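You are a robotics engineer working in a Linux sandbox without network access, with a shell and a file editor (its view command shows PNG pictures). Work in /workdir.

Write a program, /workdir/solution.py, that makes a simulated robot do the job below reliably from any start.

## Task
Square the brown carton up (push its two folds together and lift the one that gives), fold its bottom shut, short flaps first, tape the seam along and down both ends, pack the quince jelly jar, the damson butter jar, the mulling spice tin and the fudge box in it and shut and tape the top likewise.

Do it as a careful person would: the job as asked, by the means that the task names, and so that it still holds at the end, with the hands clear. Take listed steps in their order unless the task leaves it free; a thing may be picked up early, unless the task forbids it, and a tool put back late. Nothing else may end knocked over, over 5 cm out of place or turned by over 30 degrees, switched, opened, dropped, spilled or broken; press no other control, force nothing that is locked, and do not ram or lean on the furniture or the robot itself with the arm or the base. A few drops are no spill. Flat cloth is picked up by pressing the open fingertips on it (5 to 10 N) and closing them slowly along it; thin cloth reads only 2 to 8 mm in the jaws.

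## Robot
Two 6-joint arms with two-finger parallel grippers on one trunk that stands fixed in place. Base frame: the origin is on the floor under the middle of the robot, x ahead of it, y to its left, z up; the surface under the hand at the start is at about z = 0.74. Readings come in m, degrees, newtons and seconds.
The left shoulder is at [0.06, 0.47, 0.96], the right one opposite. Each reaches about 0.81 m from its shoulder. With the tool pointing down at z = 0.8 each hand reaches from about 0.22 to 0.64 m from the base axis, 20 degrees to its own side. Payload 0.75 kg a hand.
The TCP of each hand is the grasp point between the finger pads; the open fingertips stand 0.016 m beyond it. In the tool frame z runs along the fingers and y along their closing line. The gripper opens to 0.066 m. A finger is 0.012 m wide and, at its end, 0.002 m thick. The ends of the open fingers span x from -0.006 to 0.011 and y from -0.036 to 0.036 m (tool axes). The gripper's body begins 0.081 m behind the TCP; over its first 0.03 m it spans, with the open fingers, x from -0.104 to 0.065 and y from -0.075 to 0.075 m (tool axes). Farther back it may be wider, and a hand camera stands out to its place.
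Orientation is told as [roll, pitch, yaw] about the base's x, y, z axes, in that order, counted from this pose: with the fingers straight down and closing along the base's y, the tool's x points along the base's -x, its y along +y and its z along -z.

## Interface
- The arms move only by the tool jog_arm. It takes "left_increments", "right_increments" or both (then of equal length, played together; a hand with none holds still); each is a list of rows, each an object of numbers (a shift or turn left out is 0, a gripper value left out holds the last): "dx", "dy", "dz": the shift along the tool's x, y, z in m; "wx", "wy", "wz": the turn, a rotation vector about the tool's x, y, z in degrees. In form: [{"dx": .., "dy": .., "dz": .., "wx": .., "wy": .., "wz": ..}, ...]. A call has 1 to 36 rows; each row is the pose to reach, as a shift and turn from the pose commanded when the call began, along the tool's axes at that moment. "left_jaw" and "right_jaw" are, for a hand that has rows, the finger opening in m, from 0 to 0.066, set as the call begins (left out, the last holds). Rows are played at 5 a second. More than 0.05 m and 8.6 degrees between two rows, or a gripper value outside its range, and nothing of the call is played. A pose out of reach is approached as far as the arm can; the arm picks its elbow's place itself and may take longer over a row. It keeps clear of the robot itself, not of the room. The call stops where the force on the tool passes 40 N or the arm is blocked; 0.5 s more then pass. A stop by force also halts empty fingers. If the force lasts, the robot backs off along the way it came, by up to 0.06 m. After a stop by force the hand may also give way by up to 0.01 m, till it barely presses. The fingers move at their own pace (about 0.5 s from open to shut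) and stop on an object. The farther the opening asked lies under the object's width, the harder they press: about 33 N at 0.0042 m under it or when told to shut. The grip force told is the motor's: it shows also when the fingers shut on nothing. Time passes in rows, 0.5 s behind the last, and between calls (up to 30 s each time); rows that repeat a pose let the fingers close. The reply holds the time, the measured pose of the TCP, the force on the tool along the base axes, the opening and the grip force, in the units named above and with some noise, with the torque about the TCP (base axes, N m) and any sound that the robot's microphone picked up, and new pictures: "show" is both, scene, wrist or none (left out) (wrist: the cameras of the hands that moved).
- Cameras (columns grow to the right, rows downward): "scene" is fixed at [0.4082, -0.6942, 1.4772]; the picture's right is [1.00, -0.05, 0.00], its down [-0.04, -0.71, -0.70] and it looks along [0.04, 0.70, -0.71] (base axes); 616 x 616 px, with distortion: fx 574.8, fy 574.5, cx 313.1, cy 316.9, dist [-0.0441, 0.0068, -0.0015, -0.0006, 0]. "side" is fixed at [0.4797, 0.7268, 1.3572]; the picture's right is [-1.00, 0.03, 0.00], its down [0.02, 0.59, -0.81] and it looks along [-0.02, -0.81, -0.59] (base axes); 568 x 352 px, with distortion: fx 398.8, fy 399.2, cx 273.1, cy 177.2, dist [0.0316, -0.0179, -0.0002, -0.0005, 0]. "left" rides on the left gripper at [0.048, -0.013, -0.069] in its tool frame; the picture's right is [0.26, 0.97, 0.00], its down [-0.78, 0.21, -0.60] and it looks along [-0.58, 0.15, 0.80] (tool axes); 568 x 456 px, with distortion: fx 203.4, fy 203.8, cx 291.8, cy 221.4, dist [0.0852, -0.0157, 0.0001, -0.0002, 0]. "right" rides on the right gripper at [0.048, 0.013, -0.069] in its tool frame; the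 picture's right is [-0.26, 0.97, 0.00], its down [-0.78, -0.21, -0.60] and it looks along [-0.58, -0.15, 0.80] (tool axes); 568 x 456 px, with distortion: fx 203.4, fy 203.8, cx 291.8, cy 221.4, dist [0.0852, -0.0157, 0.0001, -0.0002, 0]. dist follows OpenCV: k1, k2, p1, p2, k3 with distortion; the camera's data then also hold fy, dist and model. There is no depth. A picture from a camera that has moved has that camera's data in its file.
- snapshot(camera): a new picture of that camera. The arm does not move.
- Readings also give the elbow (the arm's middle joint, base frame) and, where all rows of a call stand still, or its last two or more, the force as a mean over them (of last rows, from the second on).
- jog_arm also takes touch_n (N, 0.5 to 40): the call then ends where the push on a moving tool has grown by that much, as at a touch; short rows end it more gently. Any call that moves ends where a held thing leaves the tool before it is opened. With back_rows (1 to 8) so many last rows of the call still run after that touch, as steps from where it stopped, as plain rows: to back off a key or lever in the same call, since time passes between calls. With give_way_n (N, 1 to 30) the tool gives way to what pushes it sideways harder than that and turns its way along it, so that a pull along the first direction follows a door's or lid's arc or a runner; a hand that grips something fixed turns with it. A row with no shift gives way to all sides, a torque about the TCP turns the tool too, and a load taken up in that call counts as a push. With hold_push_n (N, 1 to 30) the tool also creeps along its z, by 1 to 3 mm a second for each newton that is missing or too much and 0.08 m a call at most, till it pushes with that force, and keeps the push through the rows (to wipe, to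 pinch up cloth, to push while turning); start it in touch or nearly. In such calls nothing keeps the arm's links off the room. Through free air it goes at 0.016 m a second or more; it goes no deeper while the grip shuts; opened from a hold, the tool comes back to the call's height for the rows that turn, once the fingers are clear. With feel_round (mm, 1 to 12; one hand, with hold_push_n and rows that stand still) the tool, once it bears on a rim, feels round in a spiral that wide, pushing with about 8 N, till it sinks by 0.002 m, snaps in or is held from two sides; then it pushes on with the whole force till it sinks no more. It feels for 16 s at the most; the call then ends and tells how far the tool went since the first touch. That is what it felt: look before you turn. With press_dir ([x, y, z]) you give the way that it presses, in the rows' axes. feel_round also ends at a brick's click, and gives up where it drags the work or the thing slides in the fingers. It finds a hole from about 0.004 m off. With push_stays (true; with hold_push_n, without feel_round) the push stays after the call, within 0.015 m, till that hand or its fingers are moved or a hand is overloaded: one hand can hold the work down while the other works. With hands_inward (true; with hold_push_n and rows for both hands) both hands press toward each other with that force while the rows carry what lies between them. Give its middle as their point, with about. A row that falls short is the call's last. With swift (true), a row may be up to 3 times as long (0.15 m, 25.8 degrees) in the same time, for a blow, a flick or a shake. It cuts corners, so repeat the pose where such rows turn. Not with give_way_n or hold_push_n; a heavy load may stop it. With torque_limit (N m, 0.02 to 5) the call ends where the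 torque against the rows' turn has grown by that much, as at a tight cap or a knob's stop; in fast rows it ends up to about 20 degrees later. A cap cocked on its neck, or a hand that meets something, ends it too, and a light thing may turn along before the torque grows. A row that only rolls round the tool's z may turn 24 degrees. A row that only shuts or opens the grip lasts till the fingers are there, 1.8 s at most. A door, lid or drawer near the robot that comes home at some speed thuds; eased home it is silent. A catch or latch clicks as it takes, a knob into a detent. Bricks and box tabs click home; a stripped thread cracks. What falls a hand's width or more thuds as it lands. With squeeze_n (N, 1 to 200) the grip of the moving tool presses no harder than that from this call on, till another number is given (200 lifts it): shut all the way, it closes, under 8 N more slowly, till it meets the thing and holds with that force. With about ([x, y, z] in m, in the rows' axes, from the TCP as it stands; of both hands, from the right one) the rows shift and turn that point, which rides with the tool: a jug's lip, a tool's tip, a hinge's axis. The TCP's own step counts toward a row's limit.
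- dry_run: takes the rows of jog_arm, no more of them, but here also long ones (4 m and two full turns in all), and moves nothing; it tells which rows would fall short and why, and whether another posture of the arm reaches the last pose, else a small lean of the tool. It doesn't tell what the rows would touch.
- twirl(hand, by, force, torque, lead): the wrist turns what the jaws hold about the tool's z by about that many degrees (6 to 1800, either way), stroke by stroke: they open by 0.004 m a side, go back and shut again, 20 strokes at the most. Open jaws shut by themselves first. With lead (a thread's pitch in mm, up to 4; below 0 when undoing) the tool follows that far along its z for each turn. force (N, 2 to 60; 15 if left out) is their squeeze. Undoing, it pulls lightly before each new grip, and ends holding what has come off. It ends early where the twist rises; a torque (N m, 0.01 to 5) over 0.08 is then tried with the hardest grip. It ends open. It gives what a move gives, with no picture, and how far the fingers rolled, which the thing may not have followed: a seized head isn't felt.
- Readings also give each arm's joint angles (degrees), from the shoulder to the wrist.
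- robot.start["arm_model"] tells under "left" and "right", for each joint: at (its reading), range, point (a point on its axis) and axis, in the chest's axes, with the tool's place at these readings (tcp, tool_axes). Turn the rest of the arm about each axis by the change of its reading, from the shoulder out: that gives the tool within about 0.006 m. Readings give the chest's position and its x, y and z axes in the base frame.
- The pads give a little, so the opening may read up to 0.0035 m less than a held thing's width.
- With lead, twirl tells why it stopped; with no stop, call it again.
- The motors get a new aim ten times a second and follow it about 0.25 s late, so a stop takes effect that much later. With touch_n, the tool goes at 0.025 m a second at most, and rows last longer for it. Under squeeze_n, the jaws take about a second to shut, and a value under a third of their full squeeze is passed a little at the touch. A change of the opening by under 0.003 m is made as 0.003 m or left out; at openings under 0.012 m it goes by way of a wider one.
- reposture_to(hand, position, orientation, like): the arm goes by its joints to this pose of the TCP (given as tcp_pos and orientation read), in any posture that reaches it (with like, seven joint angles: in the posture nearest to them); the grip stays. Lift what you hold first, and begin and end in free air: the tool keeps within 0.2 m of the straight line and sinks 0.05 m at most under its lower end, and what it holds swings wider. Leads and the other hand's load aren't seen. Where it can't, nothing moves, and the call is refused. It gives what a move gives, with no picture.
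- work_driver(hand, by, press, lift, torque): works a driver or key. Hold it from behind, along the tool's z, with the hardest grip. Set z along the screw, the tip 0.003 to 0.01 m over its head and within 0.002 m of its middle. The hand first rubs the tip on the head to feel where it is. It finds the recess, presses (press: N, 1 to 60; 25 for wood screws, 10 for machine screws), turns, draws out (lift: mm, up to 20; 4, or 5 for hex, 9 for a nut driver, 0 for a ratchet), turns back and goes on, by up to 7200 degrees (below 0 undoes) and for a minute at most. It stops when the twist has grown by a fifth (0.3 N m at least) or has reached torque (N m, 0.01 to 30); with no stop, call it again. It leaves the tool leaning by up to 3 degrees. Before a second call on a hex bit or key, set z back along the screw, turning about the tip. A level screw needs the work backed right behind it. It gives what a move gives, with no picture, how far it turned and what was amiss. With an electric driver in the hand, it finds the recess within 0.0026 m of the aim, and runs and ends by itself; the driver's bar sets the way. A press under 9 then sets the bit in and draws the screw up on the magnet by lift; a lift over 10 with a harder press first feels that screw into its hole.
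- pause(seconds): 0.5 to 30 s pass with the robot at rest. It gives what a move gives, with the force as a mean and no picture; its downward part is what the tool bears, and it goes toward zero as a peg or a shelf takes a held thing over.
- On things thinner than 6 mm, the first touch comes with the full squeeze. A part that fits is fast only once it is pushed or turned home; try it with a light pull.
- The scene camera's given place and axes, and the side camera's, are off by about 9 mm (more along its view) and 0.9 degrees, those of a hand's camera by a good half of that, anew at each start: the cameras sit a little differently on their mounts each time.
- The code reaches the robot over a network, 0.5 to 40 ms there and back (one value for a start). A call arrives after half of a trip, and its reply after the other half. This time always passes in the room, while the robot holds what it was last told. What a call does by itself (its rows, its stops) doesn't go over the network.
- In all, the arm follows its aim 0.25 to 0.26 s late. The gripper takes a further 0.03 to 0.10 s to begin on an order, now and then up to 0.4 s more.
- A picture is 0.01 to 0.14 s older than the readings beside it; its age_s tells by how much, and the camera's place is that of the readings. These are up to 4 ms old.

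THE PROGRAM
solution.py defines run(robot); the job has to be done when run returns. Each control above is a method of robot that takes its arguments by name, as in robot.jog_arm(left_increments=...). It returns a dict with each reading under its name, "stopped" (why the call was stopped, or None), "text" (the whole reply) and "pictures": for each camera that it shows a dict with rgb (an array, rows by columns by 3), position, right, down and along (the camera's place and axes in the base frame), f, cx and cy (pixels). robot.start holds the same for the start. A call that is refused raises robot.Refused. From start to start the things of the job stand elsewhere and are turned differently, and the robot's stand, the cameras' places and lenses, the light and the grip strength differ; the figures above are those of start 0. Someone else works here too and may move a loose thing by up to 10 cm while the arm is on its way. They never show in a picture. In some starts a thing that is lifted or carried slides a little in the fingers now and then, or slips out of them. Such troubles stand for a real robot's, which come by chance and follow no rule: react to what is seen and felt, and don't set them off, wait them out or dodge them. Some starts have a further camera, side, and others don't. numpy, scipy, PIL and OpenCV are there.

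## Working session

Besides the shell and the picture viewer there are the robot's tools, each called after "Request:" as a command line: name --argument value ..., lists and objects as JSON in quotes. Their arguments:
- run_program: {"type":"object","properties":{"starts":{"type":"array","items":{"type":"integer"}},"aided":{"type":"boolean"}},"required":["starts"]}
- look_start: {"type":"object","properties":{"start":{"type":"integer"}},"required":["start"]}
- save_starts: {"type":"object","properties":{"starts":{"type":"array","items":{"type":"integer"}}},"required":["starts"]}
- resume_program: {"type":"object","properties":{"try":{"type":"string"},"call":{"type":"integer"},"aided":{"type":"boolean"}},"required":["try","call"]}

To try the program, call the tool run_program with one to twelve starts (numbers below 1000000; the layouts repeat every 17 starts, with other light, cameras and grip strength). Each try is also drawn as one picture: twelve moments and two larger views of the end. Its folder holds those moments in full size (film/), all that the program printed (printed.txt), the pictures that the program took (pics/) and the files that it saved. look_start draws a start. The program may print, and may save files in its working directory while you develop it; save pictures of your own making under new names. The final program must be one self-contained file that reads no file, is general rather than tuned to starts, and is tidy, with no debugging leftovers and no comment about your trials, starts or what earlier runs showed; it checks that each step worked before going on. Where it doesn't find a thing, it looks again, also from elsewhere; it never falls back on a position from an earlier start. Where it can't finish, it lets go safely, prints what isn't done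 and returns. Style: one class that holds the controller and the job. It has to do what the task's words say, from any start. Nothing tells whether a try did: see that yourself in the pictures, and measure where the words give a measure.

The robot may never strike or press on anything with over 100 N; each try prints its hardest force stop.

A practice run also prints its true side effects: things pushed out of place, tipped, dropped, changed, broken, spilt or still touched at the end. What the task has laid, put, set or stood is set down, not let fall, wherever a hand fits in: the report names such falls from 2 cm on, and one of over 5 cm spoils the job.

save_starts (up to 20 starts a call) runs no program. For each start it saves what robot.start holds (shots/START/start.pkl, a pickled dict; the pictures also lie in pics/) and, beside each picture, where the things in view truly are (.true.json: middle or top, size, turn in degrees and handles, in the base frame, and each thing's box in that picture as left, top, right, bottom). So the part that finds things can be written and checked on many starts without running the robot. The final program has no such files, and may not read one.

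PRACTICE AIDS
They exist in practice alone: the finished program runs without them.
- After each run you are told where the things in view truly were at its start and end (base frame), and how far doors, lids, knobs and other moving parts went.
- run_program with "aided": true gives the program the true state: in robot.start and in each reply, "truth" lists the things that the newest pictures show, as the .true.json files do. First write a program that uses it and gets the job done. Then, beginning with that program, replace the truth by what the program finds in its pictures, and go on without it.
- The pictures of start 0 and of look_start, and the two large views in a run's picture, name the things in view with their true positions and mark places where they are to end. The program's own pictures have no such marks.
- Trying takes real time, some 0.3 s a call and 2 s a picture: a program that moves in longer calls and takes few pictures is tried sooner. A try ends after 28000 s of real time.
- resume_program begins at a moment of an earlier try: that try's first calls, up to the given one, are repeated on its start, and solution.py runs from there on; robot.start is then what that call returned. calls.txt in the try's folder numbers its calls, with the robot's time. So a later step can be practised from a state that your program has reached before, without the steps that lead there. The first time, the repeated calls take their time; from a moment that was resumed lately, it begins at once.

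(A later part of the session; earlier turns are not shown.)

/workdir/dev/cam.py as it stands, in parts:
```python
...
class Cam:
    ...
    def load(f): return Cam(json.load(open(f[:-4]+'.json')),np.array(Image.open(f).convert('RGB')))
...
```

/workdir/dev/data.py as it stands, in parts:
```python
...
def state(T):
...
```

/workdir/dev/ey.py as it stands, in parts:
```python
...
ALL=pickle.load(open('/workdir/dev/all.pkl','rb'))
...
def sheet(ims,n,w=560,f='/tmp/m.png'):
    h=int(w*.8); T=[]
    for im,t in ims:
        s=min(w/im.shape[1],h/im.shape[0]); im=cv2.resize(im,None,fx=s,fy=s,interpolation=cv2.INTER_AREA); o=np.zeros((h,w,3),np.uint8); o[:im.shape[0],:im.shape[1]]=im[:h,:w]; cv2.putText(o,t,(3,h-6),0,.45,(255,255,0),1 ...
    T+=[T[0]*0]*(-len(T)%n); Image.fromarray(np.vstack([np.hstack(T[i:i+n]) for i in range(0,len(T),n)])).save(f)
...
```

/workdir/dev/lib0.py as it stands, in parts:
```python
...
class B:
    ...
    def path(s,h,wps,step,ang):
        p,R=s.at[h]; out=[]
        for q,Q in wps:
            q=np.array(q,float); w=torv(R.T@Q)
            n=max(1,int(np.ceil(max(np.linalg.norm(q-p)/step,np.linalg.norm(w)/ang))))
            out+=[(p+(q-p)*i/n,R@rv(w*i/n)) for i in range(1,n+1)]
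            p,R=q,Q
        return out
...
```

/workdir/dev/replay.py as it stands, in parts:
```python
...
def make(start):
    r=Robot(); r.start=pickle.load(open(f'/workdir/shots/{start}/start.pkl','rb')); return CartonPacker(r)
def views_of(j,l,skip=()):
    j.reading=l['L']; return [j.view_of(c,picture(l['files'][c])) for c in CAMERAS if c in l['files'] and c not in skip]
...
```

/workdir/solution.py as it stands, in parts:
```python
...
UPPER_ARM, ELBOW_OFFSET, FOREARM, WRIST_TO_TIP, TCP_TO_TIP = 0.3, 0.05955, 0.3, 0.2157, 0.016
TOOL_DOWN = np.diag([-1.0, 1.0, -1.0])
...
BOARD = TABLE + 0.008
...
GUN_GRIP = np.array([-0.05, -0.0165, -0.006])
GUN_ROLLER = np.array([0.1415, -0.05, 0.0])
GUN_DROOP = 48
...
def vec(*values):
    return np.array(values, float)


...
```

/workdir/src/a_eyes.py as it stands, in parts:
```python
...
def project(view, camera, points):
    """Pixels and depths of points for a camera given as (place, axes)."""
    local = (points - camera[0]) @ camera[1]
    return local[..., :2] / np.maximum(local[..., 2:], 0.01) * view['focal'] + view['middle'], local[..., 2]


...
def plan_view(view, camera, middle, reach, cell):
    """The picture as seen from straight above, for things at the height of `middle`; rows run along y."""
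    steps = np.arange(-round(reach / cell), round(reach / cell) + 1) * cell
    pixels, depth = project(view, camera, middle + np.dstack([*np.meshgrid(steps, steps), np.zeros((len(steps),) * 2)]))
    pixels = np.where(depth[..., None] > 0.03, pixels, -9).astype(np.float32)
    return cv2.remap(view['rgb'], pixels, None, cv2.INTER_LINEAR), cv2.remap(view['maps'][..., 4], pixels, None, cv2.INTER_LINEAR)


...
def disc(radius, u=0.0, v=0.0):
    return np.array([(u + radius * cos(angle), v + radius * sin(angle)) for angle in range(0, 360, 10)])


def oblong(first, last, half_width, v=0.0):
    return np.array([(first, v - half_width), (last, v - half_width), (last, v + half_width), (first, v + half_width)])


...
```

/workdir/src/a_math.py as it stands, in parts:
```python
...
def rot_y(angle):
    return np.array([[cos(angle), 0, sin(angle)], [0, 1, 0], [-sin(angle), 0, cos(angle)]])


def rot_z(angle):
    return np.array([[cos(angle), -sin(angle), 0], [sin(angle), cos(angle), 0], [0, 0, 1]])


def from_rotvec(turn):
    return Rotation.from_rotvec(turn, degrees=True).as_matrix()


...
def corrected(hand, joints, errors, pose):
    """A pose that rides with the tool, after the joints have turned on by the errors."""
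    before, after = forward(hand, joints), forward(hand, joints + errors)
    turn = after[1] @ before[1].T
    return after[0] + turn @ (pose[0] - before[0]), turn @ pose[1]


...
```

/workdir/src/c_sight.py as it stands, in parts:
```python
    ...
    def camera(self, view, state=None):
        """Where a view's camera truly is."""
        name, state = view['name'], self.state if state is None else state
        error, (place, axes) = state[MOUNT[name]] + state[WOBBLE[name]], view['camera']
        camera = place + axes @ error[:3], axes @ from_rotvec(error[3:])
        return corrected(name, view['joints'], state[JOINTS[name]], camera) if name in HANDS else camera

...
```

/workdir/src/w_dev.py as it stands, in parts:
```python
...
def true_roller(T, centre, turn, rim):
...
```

```bash
cd /workdir/dev; cat data.py ey.py lk.py; python3 -c "
import pickle,collections
A=pickle.load(open('all.pkl','rb'))
print(collections.Counter((l['run']) for l in A if l['tag']=='roller'))
print([(l['run'],l['i'],l['at']) for l in A if l['tag']=='roller'][:6])
l=[l for l in A if l['tag']=='roller'][0]; print(l['T']['red tape gun'])
"; grep -h gun_error ../runs/05[79]*/out.txt | head -40
```

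```text
"all looks with their pictures and true carton state"
import sys,pickle,glob,json,numpy as np,os
sys.path.insert(0,'/workdir/dev')
from ov import pics_of
from PIL import Image
src=open('/workdir/src/a_math.py').read(); exec(src)
w=open('/workdir/src/w_dev.py').read(); exec(w[w.index('def true_standing'):w.index('TRUE_NAME')])
def state(T):
    if 'brown carton' not in T: return None
    c=T['brown carton']
    if c['tilt']<=2 and c['centre'][2]<.745:
        th=true_opening(T)
        return None if np.isnan(th) else dict(kind='lying',centre=np.array(c['centre'][:2]),turn=c['yaw']+90,opening=th)
    if abs(c['tilt']-90)<=1:
        try: m,A,sk,fl=true_standing(T)
        except Exception: return None
        z=c['centre'][2]
        if abs(z-.866)<.003 or abs(z-.793)<.003: return dict(kind='down' if z>.83 else 'up',centre=m,turn=A,skew=sk,flaps=fl,rim=z+.0505)
def picture(f):
    d=json.load(open(f[:-4]+'.json')); d={k:np.array(v) if isinstance(v,list) else v for k,v in d.items()}; d['rgb']=np.array(Image.open(f).convert('RGB')); return d
def looks(pat='*'):
    out=[]
    for d in sorted(glob.glob('/workdir/runs/'+pat)):
        if not os.path.exists(d+'/looks.pkl'): continue
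        try: L=pickle.load(open(d+'/looks.pkl','rb'))
        except Exception: continue
        for i,l in enumerate(L):
            if not all('sum' in p for p in l['pics'].values()): continue
            l['files']=pics_of(d,l); l['run']=os.path.basename(d); l['i']=i; l['start']=int(d.split('start')[-1].split('_')[0]); l['S']=state(l['T']); out.append(l)
    return out
if __name__=='__main__':
    L=looks(); pickle.dump(L,open('/workdir/dev/all.pkl','wb'))
    import collections
    print(len(L)); print(collections.Counter(l['start'] for l in L)); print(collections.Counter((l['at'][0],l['S'] and l['S']['kind']) for l in L))
import sys; sys.path.insert(0,'/workdir/dev')
from data import *
import cv2
exec(open('/workdir/src/a_eyes.py').read())
ALL=pickle.load(open('/workdir/dev/all.pkl','rb'))
def true_plates(S):
    if S['kind']=='lying':
        th=max(3.3,S['opening']); P=carton_plates(th-90,np.zeros(4),np.zeros(4))
        P=P+HALF_WIDE*vec(sin(th-90),cos(th-90),0)+vec(0,0,WALL/2)
        return vec(*S['centre'],TABLE+.002)+P[...,[2,0,1]]@rot_z(S['turn']).T
    fl=[S['flaps'].get(k,92) for k in range(4)]
    P=carton_plates(S['skew'],fl,np.zeros(4) if S['kind']=='down' else np.full(4,90))
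    return vec(*S['centre'],RIM_UPSIDE_DOWN if S['kind']=='down' else RIM_UPRIGHT)+P@rot_z(S['turn']).T
def raw(f):
    p=picture(f); fo=vec(p['f'],p.get('fy',p['f'])); mi=vec(p['cx'],p['cy'])
    K=np.array([[fo[0],0,mi[0]],[0,fo[1],mi[1]],[0,0,1]]); rgb=cv2.undistort(p['rgb'],K,np.array(p.get('dist',np.zeros(5)),float))
    u,_,vt=np.linalg.svd(np.array([p['right'],p['down'],p['along']]).T)
    return dict(rgb=rgb,focal=fo,middle=mi,camera=(p['position'],u@vt))
def draw(view,camera,plates,im=None,col=(0,255,0),k=1.5):
    if im is None: im=cv2.resize(np.uint8(255*(view['rgb']/255)**.7),None,fx=k,fy=k)
    pc=edge_pieces(plates,camera[0]); ok=~hidden(pc[:,:2].mean(1),camera[0],plates); u,z=project(view,camera,pc); ok&=z.min(1)>.03
    for a in u[ok]: cv2.line(im,*[tuple(int(x) for x in (q+.5)*k*4) for q in (a[0]*.75+a[1]*.25,a[0]*.25+a[1]*.75)],col,1,cv2.LINE_AA,2)
    return im
def sheet(ims,n,w=560,f='/tmp/m.png'):
    h=int(w*.8); T=[]
    for im,t in ims:
        s=min(w/im.shape[1],h/im.shape[0]); im=cv2.resize(im,None,fx=s,fy=s,interpolation=cv2.INTER_AREA); o=np.zeros((h,w,3),np.uint8); o[:im.shape[0],:im.shape[1]]=im[:h,:w]; cv2.putText(o,t,(3,h-6),0,.45,(255,255,0),1); T.append(o)
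    T+=[T[0]*0]*(-len(T)%n); Image.fromarray(np.vstack([np.hstack(T[i:i+n]) for i in range(0,len(T),n)])).save(f)
def read_pose(L,h):
    A=Rotation.from_euler('xyz',L[h+'_orientation'],degrees=True).as_matrix()@TOOL_DOWN
    return np.array(L[h+'_tcp_pos'])+TCP_TO_TIP*A[:,2],A
def fit_camera(view,plates,pivot,sig,rng,frame=np.eye(3)):
    def cam(x):
        R=from_rotvec(frame@x[3:6]); return pivot+R@(view['camera'][0]-pivot)+frame@x[:3],R@view['camera'][1]
    x=np.zeros(6); P0=np.diag(sig**2); best=None
    for it in range(4):
        c=cam(x); pc=edge_pieces(plates,c[0]); u,z=project(view,c,pc); size=vec(*view['rgb'].shape[1::-1]); m=60 if it==0 else 5
        ok=~hidden(pc[:,:2].mean(1),c[0],plates)&(z.min(1)>.04)&(u[:,2]>-m).all(1)&(u[:,2]<size+m).all(1)&(np.linalg.norm(u[:,0]-u[:,1],axis=1)>3)
        if ok.sum()<12: return None
        pc,u,z=pc[ok],u[ok],z[ok]; mid=pc[:,:2].mean(1); u0=project(view,c,mid)[0]
        D=np.stack([(project(view,cam(x+d),mid)[0]-u0)/.01 for d in np.diag(sig*.01)],-1)
        reach=int(np.clip(3*np.sqrt((D**2).sum((1,2))).mean(),20,90)) if it==0 else 25
        n,odds=edge_odds(view,u,reach); G=np.einsum('mk,mkn->mn',n,D); zz=x/sig
        if it<2:
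            s=1 if it==0 else .3
            dz,score=best_shift(G*s,odds,rng); dz*=s
        else: dz=np.zeros(6)
        sd=np.hypot(1.2,.0015*view['focal'][0]/z[:,2])*1.5
        for blur in (2.5,2,1.6,1.6):
            t,w=nearest_edges(odds,G@dz,blur); W=w/sd**2; A=np.eye(6)+G.T@(W[:,None]*G); dz=np.linalg.solve(A,G.T@(W*t)-zz)
        x=x+dz*sig
    ll=np.log(pick(gaussian_filter1d(odds,1.6,axis=1),G@dz))
    return dict(x=x,cov=np.linalg.inv(A)*np.outer(sig,sig),score=ll.sum(),good=int((ll>.4).sum()),bad=int((ll<-.4).sum()),camera=cam(x))
"lk.py run idx,idx cams [w] : montage of looks"
import sys,pickle,numpy as np,cv2
from ov import pics_of
from PIL import Image
rows=[]
w=int(sys.argv[4]) if len(sys.argv)>4 else 480
for run in sys.argv[1].split(','):
  d='/workdir/runs/'+run; L=pickle.load(open(d+'/looks.pkl','rb'))
  for i in sys.argv[2].split(','):
    l=L[int(i)]; P=pics_of(d,l); row=[]
    for c in sys.argv[3].split(','):
        im=np.array(Image.open(P[c]).convert('RGB')) if c in P else np.zeros((456,568,3),np.uint8)
        h=int(w*456/568); s=min(w/im.shape[1],h/im.shape[0]); im=cv2.resize(im,None,fx=s,fy=s,interpolation=cv2.INTER_AREA)
        o=np.zeros((h,w,3),np.uint8); o[:im.shape[0],:im.shape[1]]=im[:h,:w]; cv2.putText(o,f"{i} {l['at'][0]} {c}",(3,14),0,.45,(255,255,0),1); row.append(o)
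    rows.append(np.hstack(row))
Image.fromarray(np.vstack(rows)).save('/tmp/m.png')
Counter({'045_start16': 3, '046_start16': 3, '047_start16': 3, '051_start16': 3, '057_start0': 3, '057_start1': 3, '057_start2': 3, '057_start7': 3, '059_start0': 3, '059_start1': 3, '059_start11': 3, '052_start16': 1, '053_start16': 1})
[('045_start16', 1, ('tape_seam', 593)), ('045_start16', 2, ('tape_seam', 593)), ('045_start16', 3, ('lay_tape', 608)), ('046_start16', 1, ('fetch_gun', 593)), ('046_start16', 2, ('fetch_gun', 593)), ('046_start16', 3, ('lay_tape', 603))]
{'name': 'red tape gun', 'centre': [0.572, -0.187, 1.107], 'size': [0.307, 0.125, 0.058], 'yaw': -38.0, 'tilt': 85, 'foot_top_z': [0.942, 1.272], 'handles': [[0.539, -0.171, 1.195]]}
   gun_error [  2. -14.  -5.] [-1. -3.]
   gun_error [ -1. -12.  -6.] [-1. -2.]
   gun_error [-1. -3. -6.] [-1.  2.]
   gun_error [ 7. -6. -6.] [ 1. -1.]
   gun_error [ 7. -5. -5.] [2. 0.]
   gun_error [ 7. -1. -5.] [2. 2.]
   gun_error [  3. -10. -12.] [-0. -3.]
   gun_error [  1.  -9. -12.] [-1. -2.]
   gun_error [  1.  -5. -12.] [-1.  0.]
   gun_error [  0.  -9. -11.] [-0. -2.]
   gun_error [ -1. -10. -12.] [ 0. -2.]
   gun_error [ -1.  -4. -12.] [0. 0.]
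   gun_error [ -2. -11.  -6.] [-2. -2.]
   gun_error [ -3. -10.  -7.] [-2. -1.]
   gun_error [-3. -2. -7.] [-2.  2.]
   gun_error [ 5. -5. -6.] [ 1. -1.]
   gun_error [ 4. -5. -6.] [1. 0.]
   gun_error [ 4.  1. -6.] [1. 2.]
   gun_error [ -0. -16. -10.] [-2. -3.]
   gun_error [  0. -17. -11.] [-1. -3.]
   gun_error [  0. -11. -11.] [-1.  0.]
```

```bash
cd /workdir/dev; python3 -c "
import pickle
A=pickle.load(open('all.pkl','rb'))
print([(l['run'],l['i']) for l in A if l['tag']=='roller' and l['run'][:3] in ('057','059')])
print([(l['run'],l['i']) for l in A if l['tag']=='goods' and l['run']=='057_start0'])
"; python3 - <<'E'
import pickle,os
A=pickle.load(open('/workdir/dev/all.pkl','rb'))
i=[l['i'] for l in A if l['tag']=='roller' and l['run']=='057_start0']
os.system(f"cd /workdir/dev; python3 lk.py 057_start0 {i[1]},{i[2]} left,right,scene 520")
E
```

```text
[('057_start0', 14), ('057_start0', 15), ('057_start0', 16), ('057_start1', 15), ('057_start1', 16), ('057_start1', 17), ('057_start2', 14), ('057_start2', 15), ('057_start2', 16), ('057_start7', 14), ('057_start7', 15), ('057_start7', 16), ('059_start0', 15), ('059_start0', 16), ('059_start0', 17), ('059_start1', 14), ('059_start1', 15), ('059_start1', 16), ('059_start11', 15), ('059_start11', 16), ('059_start11', 17)]
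[('057_start0', 1), ('057_start0', 25), ('057_start0', 26), ('057_start0', 30), ('057_start0', 31), ('057_start0', 34), ('057_start0', 35), ('057_start0', 38), ('057_start0', 39)]
```

View /tmp/m.png

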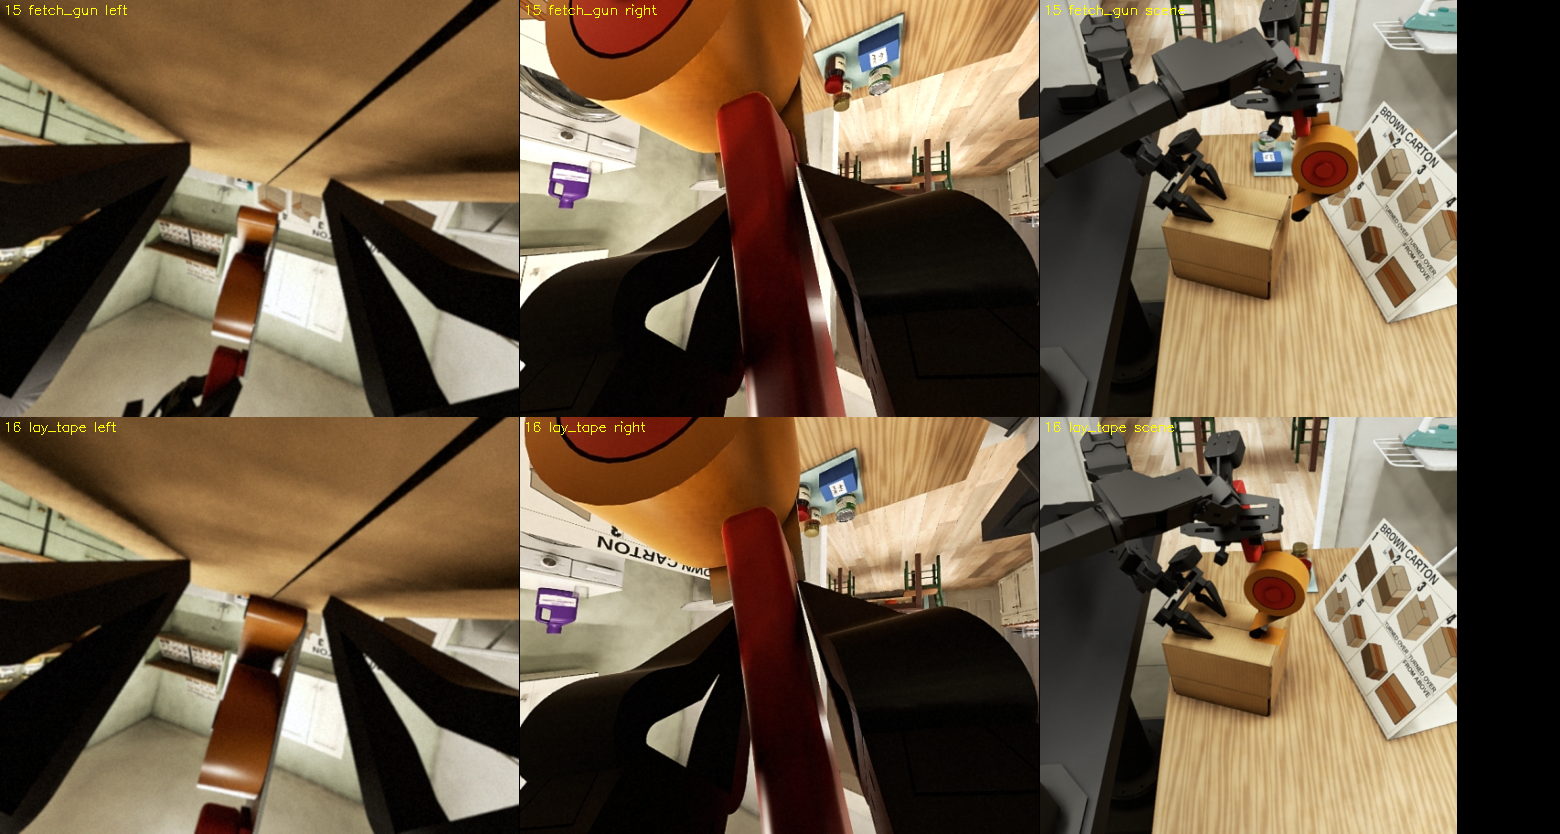

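```bash
cd /workdir/dev; cat replay_all.py; cat > gunfit.py <<'E'
from replay import *
from scipy.optimize import minimize
exec(open('/workdir/src/w_dev.py').read().split('def true_roller')[1].split('TRUE_NAME')[0].join(['def true_roller','']))
ST=pickle.load(open('/workdir/dev/states.pkl','rb'))
HUB=np.c_[disc(0.036,0.0345,0.009),np.full(36,0.027)]
def handle(hw=.011,top=.014,bot=-.020,end=-.018): return np.array([(u,-.0165+s*hw,w) for u in(-.075,end) for s in(-1,1) for w in(top,bot)])
def in_hand(e):
    axes=(rot_y(-GUN_DROOP)@TOOL_DOWN@rot_z(180)).T@from_rotvec(e[3:])
    return vec(0,0,-TCP_TO_TIP)+axes@(e[:3]-GUN_GRIP),axes
SIG=vec(.008,.0015,.005,2,6,2)
def polys(j,v,e,parts):
    p,A=corrected('right',v['joints'],j.state[JOINTS['right']],v['tool']); o,G=in_hand(e); cam=j.camera(v)
    return [cv2.convexHull(np.int32(project(v,cam,p+(o+P@G.T)@A.T)[0]*16)) for P in parts],(p+A@o,A@G)
def fit(j,v,parts):
    red,green,blue=cv2.split(v['rgb'][:250]); 
    f=np.clip((0.36-(green-blue+1)/np.maximum(red-blue+2,1))/.12,0,1)*np.clip(((red-blue)/(red+8)-.2)/.15,0,1)*np.clip((red-22)/15,0,1)
    f=f-.5*np.clip((v['rgb'][:250].max(2)-22)/15,0,1)
    def cost(z):
        m=np.zeros(f.shape,np.uint8)
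        for h in polys(j,v,z*SIG,parts)[0]: cv2.fillConvexPoly(m,h,1,cv2.LINE_8,4)
        return -np.sum(f[m>0])/60+z@z/2
    r=minimize(cost,np.zeros(6),method='Nelder-Mead',options=dict(initial_simplex=np.r_[np.zeros((1,6)),np.eye(6)],maxfev=500,xatol=.02,fatol=.05))
    return r.x*SIG,-r.fun,f
if __name__=='__main__':
  ims=[]
  for l in ALL:
    if l['tag']!='roller' or (l['run'],l['i']) not in ST or l['run'][:3]<'057': continue
    j=make(l['start']); j.state=ST[l['run'],l['i']]; v=[v for v in views_of(j,l) if v['name']=='right'][0]; b=l['belief']
    tr=true_roller(l['T'],b['centre'],b['turn'],b['rim']); parts=[HUB,handle()]; t=time.time(); e,s,f=fit(j,v,parts); o=''
    for x in (0*e,e):
        H,(p,G)=polys(j,v,x,parts); M=rot_z(-b['turn']); r=M@(p+G@GUN_ROLLER-vec(*b['centre'],b['rim'])); g=M@G
        o+=f" | {(r-tr[0])*1000} tilt{np.degrees(np.arctan2(g[0,0],-g[2,0]))-tr[1]:.1f} side{np.degrees(np.arcsin(g[1,0]))-tr[2]:.1f}"
    print(l['run'],l['i'],l['at'][0][:5],e*vec(1e3,1e3,1e3,1,1,1),round(s),o,round(time.time()-t,1))
    im=np.uint8(255*(v['rgb']/255)**.7)[:300,:400].copy(); cv2.polylines(im,H,True,(0,255,0),1,cv2.LINE_AA,4); cv2.polylines(im,polys(j,v,0*e,parts)[0],True,(0,0,255),1,cv2.LINE_AA,4)
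    if l['at'][0]=='lay_tape': ims.append((im,l['run']))
  sheet(ims,4,400)
E
python3 replay_all.py 05 2>&1 | tail -8; python3 gunfit.py
```

```text
from replay import *
from multiprocessing import Pool
def job(a):
    try:
        r=replay(*a)[0]; pickle.dump({k:v for k,v in STATES.items() if k[0]==a[0]},open(f'/tmp/st_{a[0]}.pkl','wb')); return r
    except Exception as e:
        import traceback; print(a,traceback.format_exc()[-300:]); return []
if __name__=='__main__':
    runs=sorted({l['run'] for l in ALL if l['i']==0 and l['at'][0]=='find_flat_carton' and l['run']>=sys.argv[1]})
    with Pool(2) as p: R=sum(p.map(job,[(r,('side',)) for r in runs],1),[])
    pickle.dump(R,open('rep.pkl','wb')); E=np.array([o[4] for o in R]); print(len(R),np.percentile(np.abs(E),[50,90,97],axis=0),np.mean([o[7] for o in R]))
    for o in R:
        if not o[3] or np.abs(o[4][:2]).max()>(11 if o[2] in ('square_up','stand_up') else 9) or abs(o[4][2])>2.5 or (np.abs(o[5]).max()>12): print(line(o))
059_start0 21 slide_to_lan  e[-1.1  0.   0.  -0. ] fl[ -7 -13  12  -7] ag[80  0 25 31] n1 0.5s off0
059_start0 22 roll_over     e[-0.6 -1.6 -0.5 -0.1] fl[ -9 -15  -8 -23] ag[72  0  9 18] n1 0.5s off13
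059_start1 11 hold_seam     e[-0.9  0.8 -0.4  0.5] fl[-17   2  -8   1] ag[75  0 40 -3] n1 1.0s off15
059_start1 17 lay_tape      e[-0.5  1.3 -0.3  0.8] fl[ -6  -3  -6 -15] ag[85  0 57 -6] n2 2.1s off1
059_start1 19 turn_over     e[-0.5  1.4 -0.3  0.9] fl[ -4  -1  -9 -15] ag[101   0  45  50] n1 1.0s off1
059_start11 11 fold_right_f  e[-3.4 -3.  -0.4  0.1] fl[ -4 -21  -6   0] ag[67  0 -3 34] n1 0.8s off3
059_start11 12 hold_seam     e[-3.2 -0.8 -0.7  0.1] fl[-16   2  11   0] ag[34  0 21 15] n4 2.6s off9
059_start11 22 roll_over     e[-2.8 -3.  -0.8 -0.2] fl[ -6 -10  -9 -16] ag[65  0  1 18] n1 0.8s off10
057_start0 14 fetch [ 2.   1.   7.2 -2.8  1.7  0.2] 110  | [-7.  12.9  4.2] tilt-0.6 side2.8 | [-4.2  9.9  2.3] tilt-0.5 side4.4 0.3
057_start0 15 fetch [ 1.3  0.9  7.3 -2.3  1.5 -0.5] 110  | [-4.4 11.2  5.1] tilt-0.0 side2.2 | [-4.3  7.6  3.5] tilt-0.5 side3.7 0.3
057_start0 16 lay_t [ 5.3  1.2  3.9  0.7 -3.4 -0.7] 103  | [-8.3  6.5  7.3] tilt-1.4 side0.1 | [-8.9 -8.4  1.9] tilt-2.2 side-3.3 0.2
057_start1 15 fetch [ 4.6  0.9  3.5  0.6 -2.3 -0.3] 111  | [-7.1 10.6  5.7] tilt-0.8 side0.3 | [-6.5 -0.6  2. ] tilt-1.2 side-2.0 0.2
057_start1 16 fetch [ 3.9  0.7  4.  -0.4 -3.  -1. ] 111  | [-7.1  9.8  5. ] tilt-0.9 side-0.1 | [-9.3 -4.7  1.7] tilt-2.0 side-3.2 0.2
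057_start1 17 lay_t [ 6.1  0.6  3.5 -0.2 -2.8 -0. ] 112  | [-8.2  8.7  7.1] tilt-1.3 side-0.0 | [-6.4 -4.5  1.5] tilt-1.3 side-2.8 0.2
057_start2 14 fetch [ 6.6  0.5  1.5  0.1 -1.3 -0.5] 113  | [-5.   5.1  8.9] tilt-0.5 side1.8 | [-5.  -0.9  2.8] tilt-1.0 side0.5 0.2
057_start2 15 fetch [ 7.6  0.6  1.2  0.9 -1.2 -0.6] 112  | [-2.8  4.3  8.8] tilt0.2 side1.1 | [-2.6 -0.2  1.4] tilt-0.4 side-0.1 0.2
057_start2 16 lay_t [ 9.7  1.4 -1.3  0.6 -3.4 -0.2] 114  | [-10.    2.8  11.1] tilt-1.9 side1.0 | [-7.6 -7.1  1.9] tilt-2.2 side-2.5 0.2
057_start7 14 fetch [ 3.5  0.7  2.9  0.1 -3.2 -1. ] 107  | [-5.3  5.7  5.3] tilt-0.7 side-0.6 | [-8.  -7.9  3.1] tilt-1.8 side-3.7 0.2
057_start7 15 fetch [ 3.1  0.4  3.1  0.5 -3.4 -0.6] 107  | [-3.9  6.5  5.4] tilt-0.4 side-0.3 | [-5.6 -7.6  3.1] tilt-1.1 side-3.6 0.2
057_start7 16 lay_t [ 5.   0.2  3.4  0.3 -2.5 -0.5] 106  | [-5.9  4.4  7.3] tilt-1.0 side-0.1 | [-6.8 -7.3  2.5] tilt-1.6 side-2.6 0.3
059_start0 15 fetch [ 3.4  1.   4.9 -1.  -0.5 -0.8] 105  | [-2.6 10.7  5. ] tilt0.2 side2.2 | [-3.7  3.6  1.8] tilt-0.7 side1.8 0.2
059_start0 16 fetch [ 3.5  1.3  4.8 -1.  -1.2 -1. ] 105  | [-1.9  9.2  5.8] tilt0.4 side1.4 | [-3.1 -0.1  2.4] tilt-0.6 side0.2 0.2
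059_start0 17 lay_t [ 6.2  1.2  2.8  1.4 -3.7 -0.7] 102  | [-5.5  5.8  7.3] tilt-1.0 side0.2 | [-6.1 -8.7  1.4] tilt-1.8 side-3.5 0.2
059_start1 14 fetch [ 4.6  0.8  3.5 -0.1 -2.1 -0.6] 112  | [-4.3  9.5  6.2] tilt-0.2 side0.0 | [-4.5 -1.2  2.4] tilt-0.8 side-2.0 0.2
059_start1 15 fetch [ 4.5  0.5  3.4  0.3 -2.3 -0.6] 111  | [-3.9  8.9  5.9] tilt-0.3 side-0.4 | [-4.6 -2.   1.9] tilt-0.9 side-2.6 0.2
059_start1 16 lay_t [ 5.8  0.2  2.5  0.3 -2.7  0.1] 112  | [-6.5  5.   6.8] tilt-1.0 side-0.6 | [-4.8 -6.7  1.5] tilt-0.8 side-3.4 0.2
059_start11 15 fetch [ 4.3  1.4  4.2 -2.2 -2.7 -0.4] 111  | [-6.2  5.4  5.1] tilt0.1 side1.2 | [-5.1 -9.5  2.4] tilt-0.3 side-1.5 0.2
059_start11 16 fetch [ 4.3  1.1  4.2 -1.6 -2.7 -0.5] 110  | [-6.8  6.4  5.9] tilt-0.3 side1.4 | [-6.3 -7.9  2.3] tilt-0.8 side-1.4 0.2
059_start11 17 lay_t [ 5.5  0.6  3.1 -0.3 -4.5 -0.4] 106  | [-8.8  4.6  7. ] tilt-0.8 side0.7 | [ -8.7 -13.8   1.8] tilt-1.3 side-3.8 0.2
```

View /tmp/m.png

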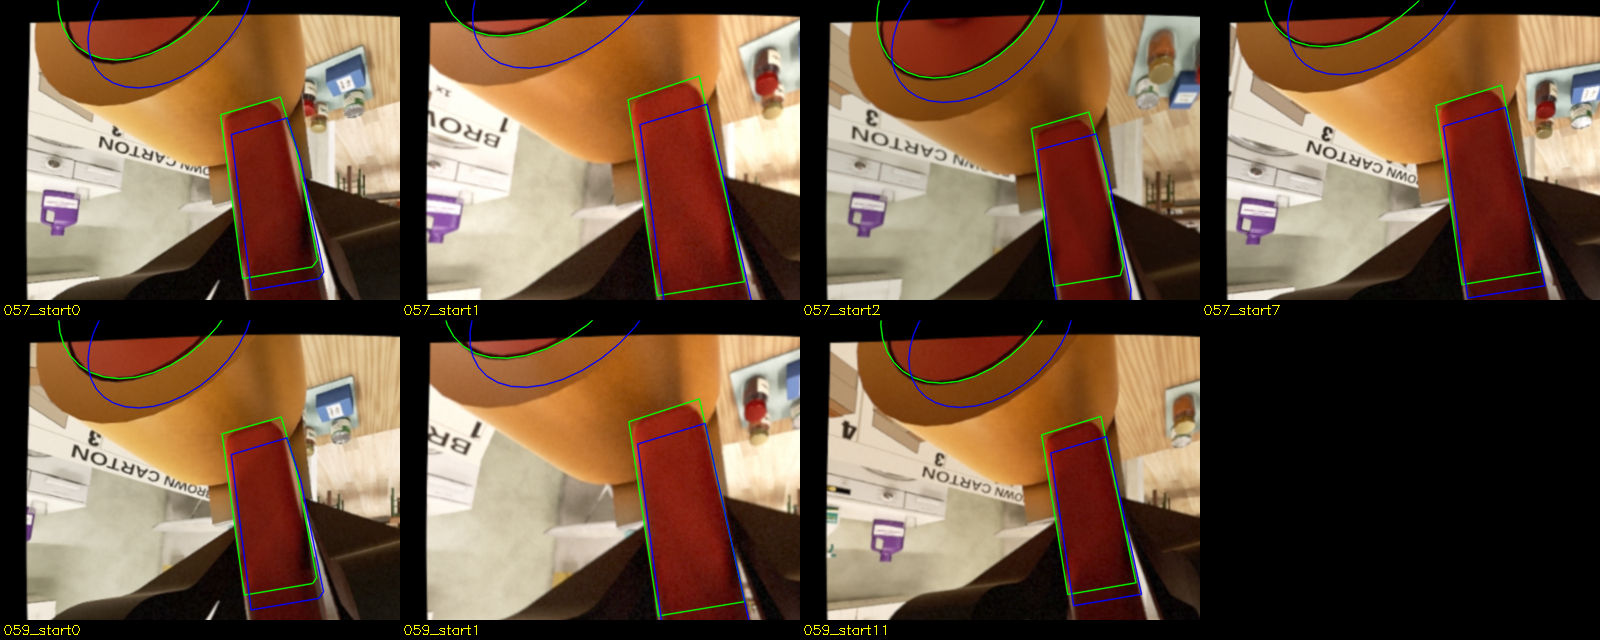

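```bash
cd /workdir/dev; cat > gunfit2.py <<'E'
from gunfit import *
import gunfit
LS=[]
for l in ALL:
    if l['tag']!='roller' or (l['run'],l['i']) not in ST or l['run'][:3]<'057': continue
    j=make(l['start']); j.state=ST[l['run'],l['i']]; v=[v for v in views_of(j,l) if v['name']=='right'][0]; b=l['belief']
    LS.append((j,v,b,true_roller(l['T'],b['centre'],b['turn'],b['rim']),l['at'][0]=='lay_tape'))
def fit(j,v,parts,SIG,E0):
    red,green,blue=cv2.split(v['rgb'][:230]); 
    f=np.clip((0.36-(green-blue+1)/np.maximum(red-blue+2,1))/.12,0,1)*np.clip(((red-blue)/(red+8)-.2)/.15,0,1)*np.clip((red-22)/15,0,1)
    f=f-.5*np.clip((v['rgb'][:230].max(2)-22)/15,0,1)
    def cost(z):
        m=np.zeros(f.shape,np.uint8)
        for h in polys(j,v,E0+z*SIG,parts)[0]: cv2.fillConvexPoly(m,h,1,cv2.LINE_8,4)
        return -np.sum(f[m>0])/60+np.log(1+z*z).sum()
    r=minimize(cost,np.zeros(6),method='Nelder-Mead',options=dict(initial_simplex=np.r_[np.zeros((1,6)),2*np.eye(6)],maxfev=600,xatol=.02,fatol=.05))
    return E0+r.x*SIG
def rounded(top,end,hw=.011,r=.003): return np.array([(u,-.0165+s*(hw-r*k),w) for u,k in((-.085,0),(end-r,0),(end,1)) for s in(-1,1) for w in(top-r*k,-.02)])
for top,end,hubw in ((.014,-.018,.027),(.016,-.018,.027),(.014,-.015,.027),(.014,-.018,.029),(.016,-.016,.029)):
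  H=HUB.copy(); H[:,2]=hubw; parts=[H,rounded(top,end)]; R=[]
  for j,v,b,tr,pr in LS:
    e=fit(j,v,parts,vec(.004,.001,.002,1,1.5,1),vec(.004,.0008,.003,0,0,0)); _,(p,G)=polys(j,v,e,parts); M=rot_z(-b['turn']); r=M@(p+G@GUN_ROLLER-vec(*b['centre'],b['rim'])); g=M@G
    R.append([*(e*vec(1e3,1e3,1e3,1,1,1)),*((r-tr[0])*1000),np.degrees(np.arcsin(g[1,0]))-tr[2],pr])
  R=np.array(R); print(top,end,hubw); 
  for pr in (0,1): print('  ',R[R[:,-1]==pr].mean(0)[:-1],R[R[:,-1]==pr].std(0)[:-1])
E
python3 gunfit2.py; python3 - <<'E'
import sys; sys.path.insert(0,'/workdir/dev')
from replay import *
ST=pickle.load(open('/workdir/dev/states.pkl','rb')); ims=[]
for l in ALL:
    if l['tag']=='goods' and l['step']==9 and (l['run'],l['i']) in ST and l['run'][:3] in('057','059'):
        j=make(l['start']); j.state=ST[l['run'],l['i']]; v=[v for v in views_of(j,l) if v['name']=='left'][0]; T=l['T']['fudge box']
        im=np.uint8(plan_view(v,j.camera(v),vec(*T['centre'][:2],BOARD+.036),.06,.0004)[0])
        for o in (oblong(-.026,.026,.039),oblong(-.0155,.0155,.021)): cv2.polylines(im,[np.int32(o@rot_z(T['yaw'])[:2,:2].T/.0004+150)],True,(0,255,0))
        ims.append((im,l['run']))
sheet(ims[::2][:6],6,260)
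E
```

```text
0.014 -0.018 0.027
   [ 6.8  1.1  3.6 -0.5 -0.1  0.4 -0.8  4.3 -0.4  0.9] [0.6 0.7 0.6 0.9 0.2 0.2 2.  2.5 1.2 1.2]
   [ 7.9  0.7  3.6  0.2 -0.6  0.5 -3.7  0.3  0.  -0.4] [0.6 0.4 0.5 0.2 0.7 0.1 1.5 2.2 1.5 0.7]
0.016 -0.018 0.027
   [ 5.6  1.   3.5  0.3 -0.3  0.2 -2.   4.1  0.7  0.7] [0.6 0.4 0.5 0.7 0.4 0.2 1.7 2.6 1.1 1.3]
   [ 6.9  0.6  3.6  0.6 -0.7  0.3 -4.5 -0.1  1.  -0.5] [0.7 0.2 0.6 0.2 0.6 0.1 1.5 2.6 1.4 0.6]
0.014 -0.015 0.027
   [ 4.7  1.2  4.   0.2 -0.2  0.1 -2.5  3.7  1.6  0.7] [0.7 0.6 0.5 0.9 0.4 0.2 1.8 2.6 0.8 1.4]
   [ 5.8  0.7  4.2  0.6 -0.6  0.2 -5.1 -0.4  2.  -0.5] [0.8 0.2 0.8 0.3 0.4 0.1 1.3 1.8 1.1 0.6]
0.014 -0.018 0.029
   [ 6.   0.9  3.1 -1.2  0.8  0.5 -0.7  7.2  0.3  1.7] [0.6 0.5 0.9 1.7 0.3 0.3 2.  2.5 1.  1.1]
   [ 7.2  0.7  2.8  0.   0.2  0.5 -3.9  3.6  0.8  0.4] [0.4 0.4 0.5 0.2 0.5 0.2 1.5 1.9 1.4 0.5]
0.016 -0.016 0.029
   [ 4.4  0.9  2.9 -0.3  0.2  0.1 -2.6  6.   1.8  1.1] [0.8 0.4 0.7 1.3 0.3 0.2 1.6 2.  0.9 1.2]
   [ 5.4  0.6  3.   0.4 -0.1  0.2 -5.2  2.7  2.4  0.1] [0.6 0.3 0.5 0.2 0.4 0.1 1.6 1.9 1.4 0.6]
```

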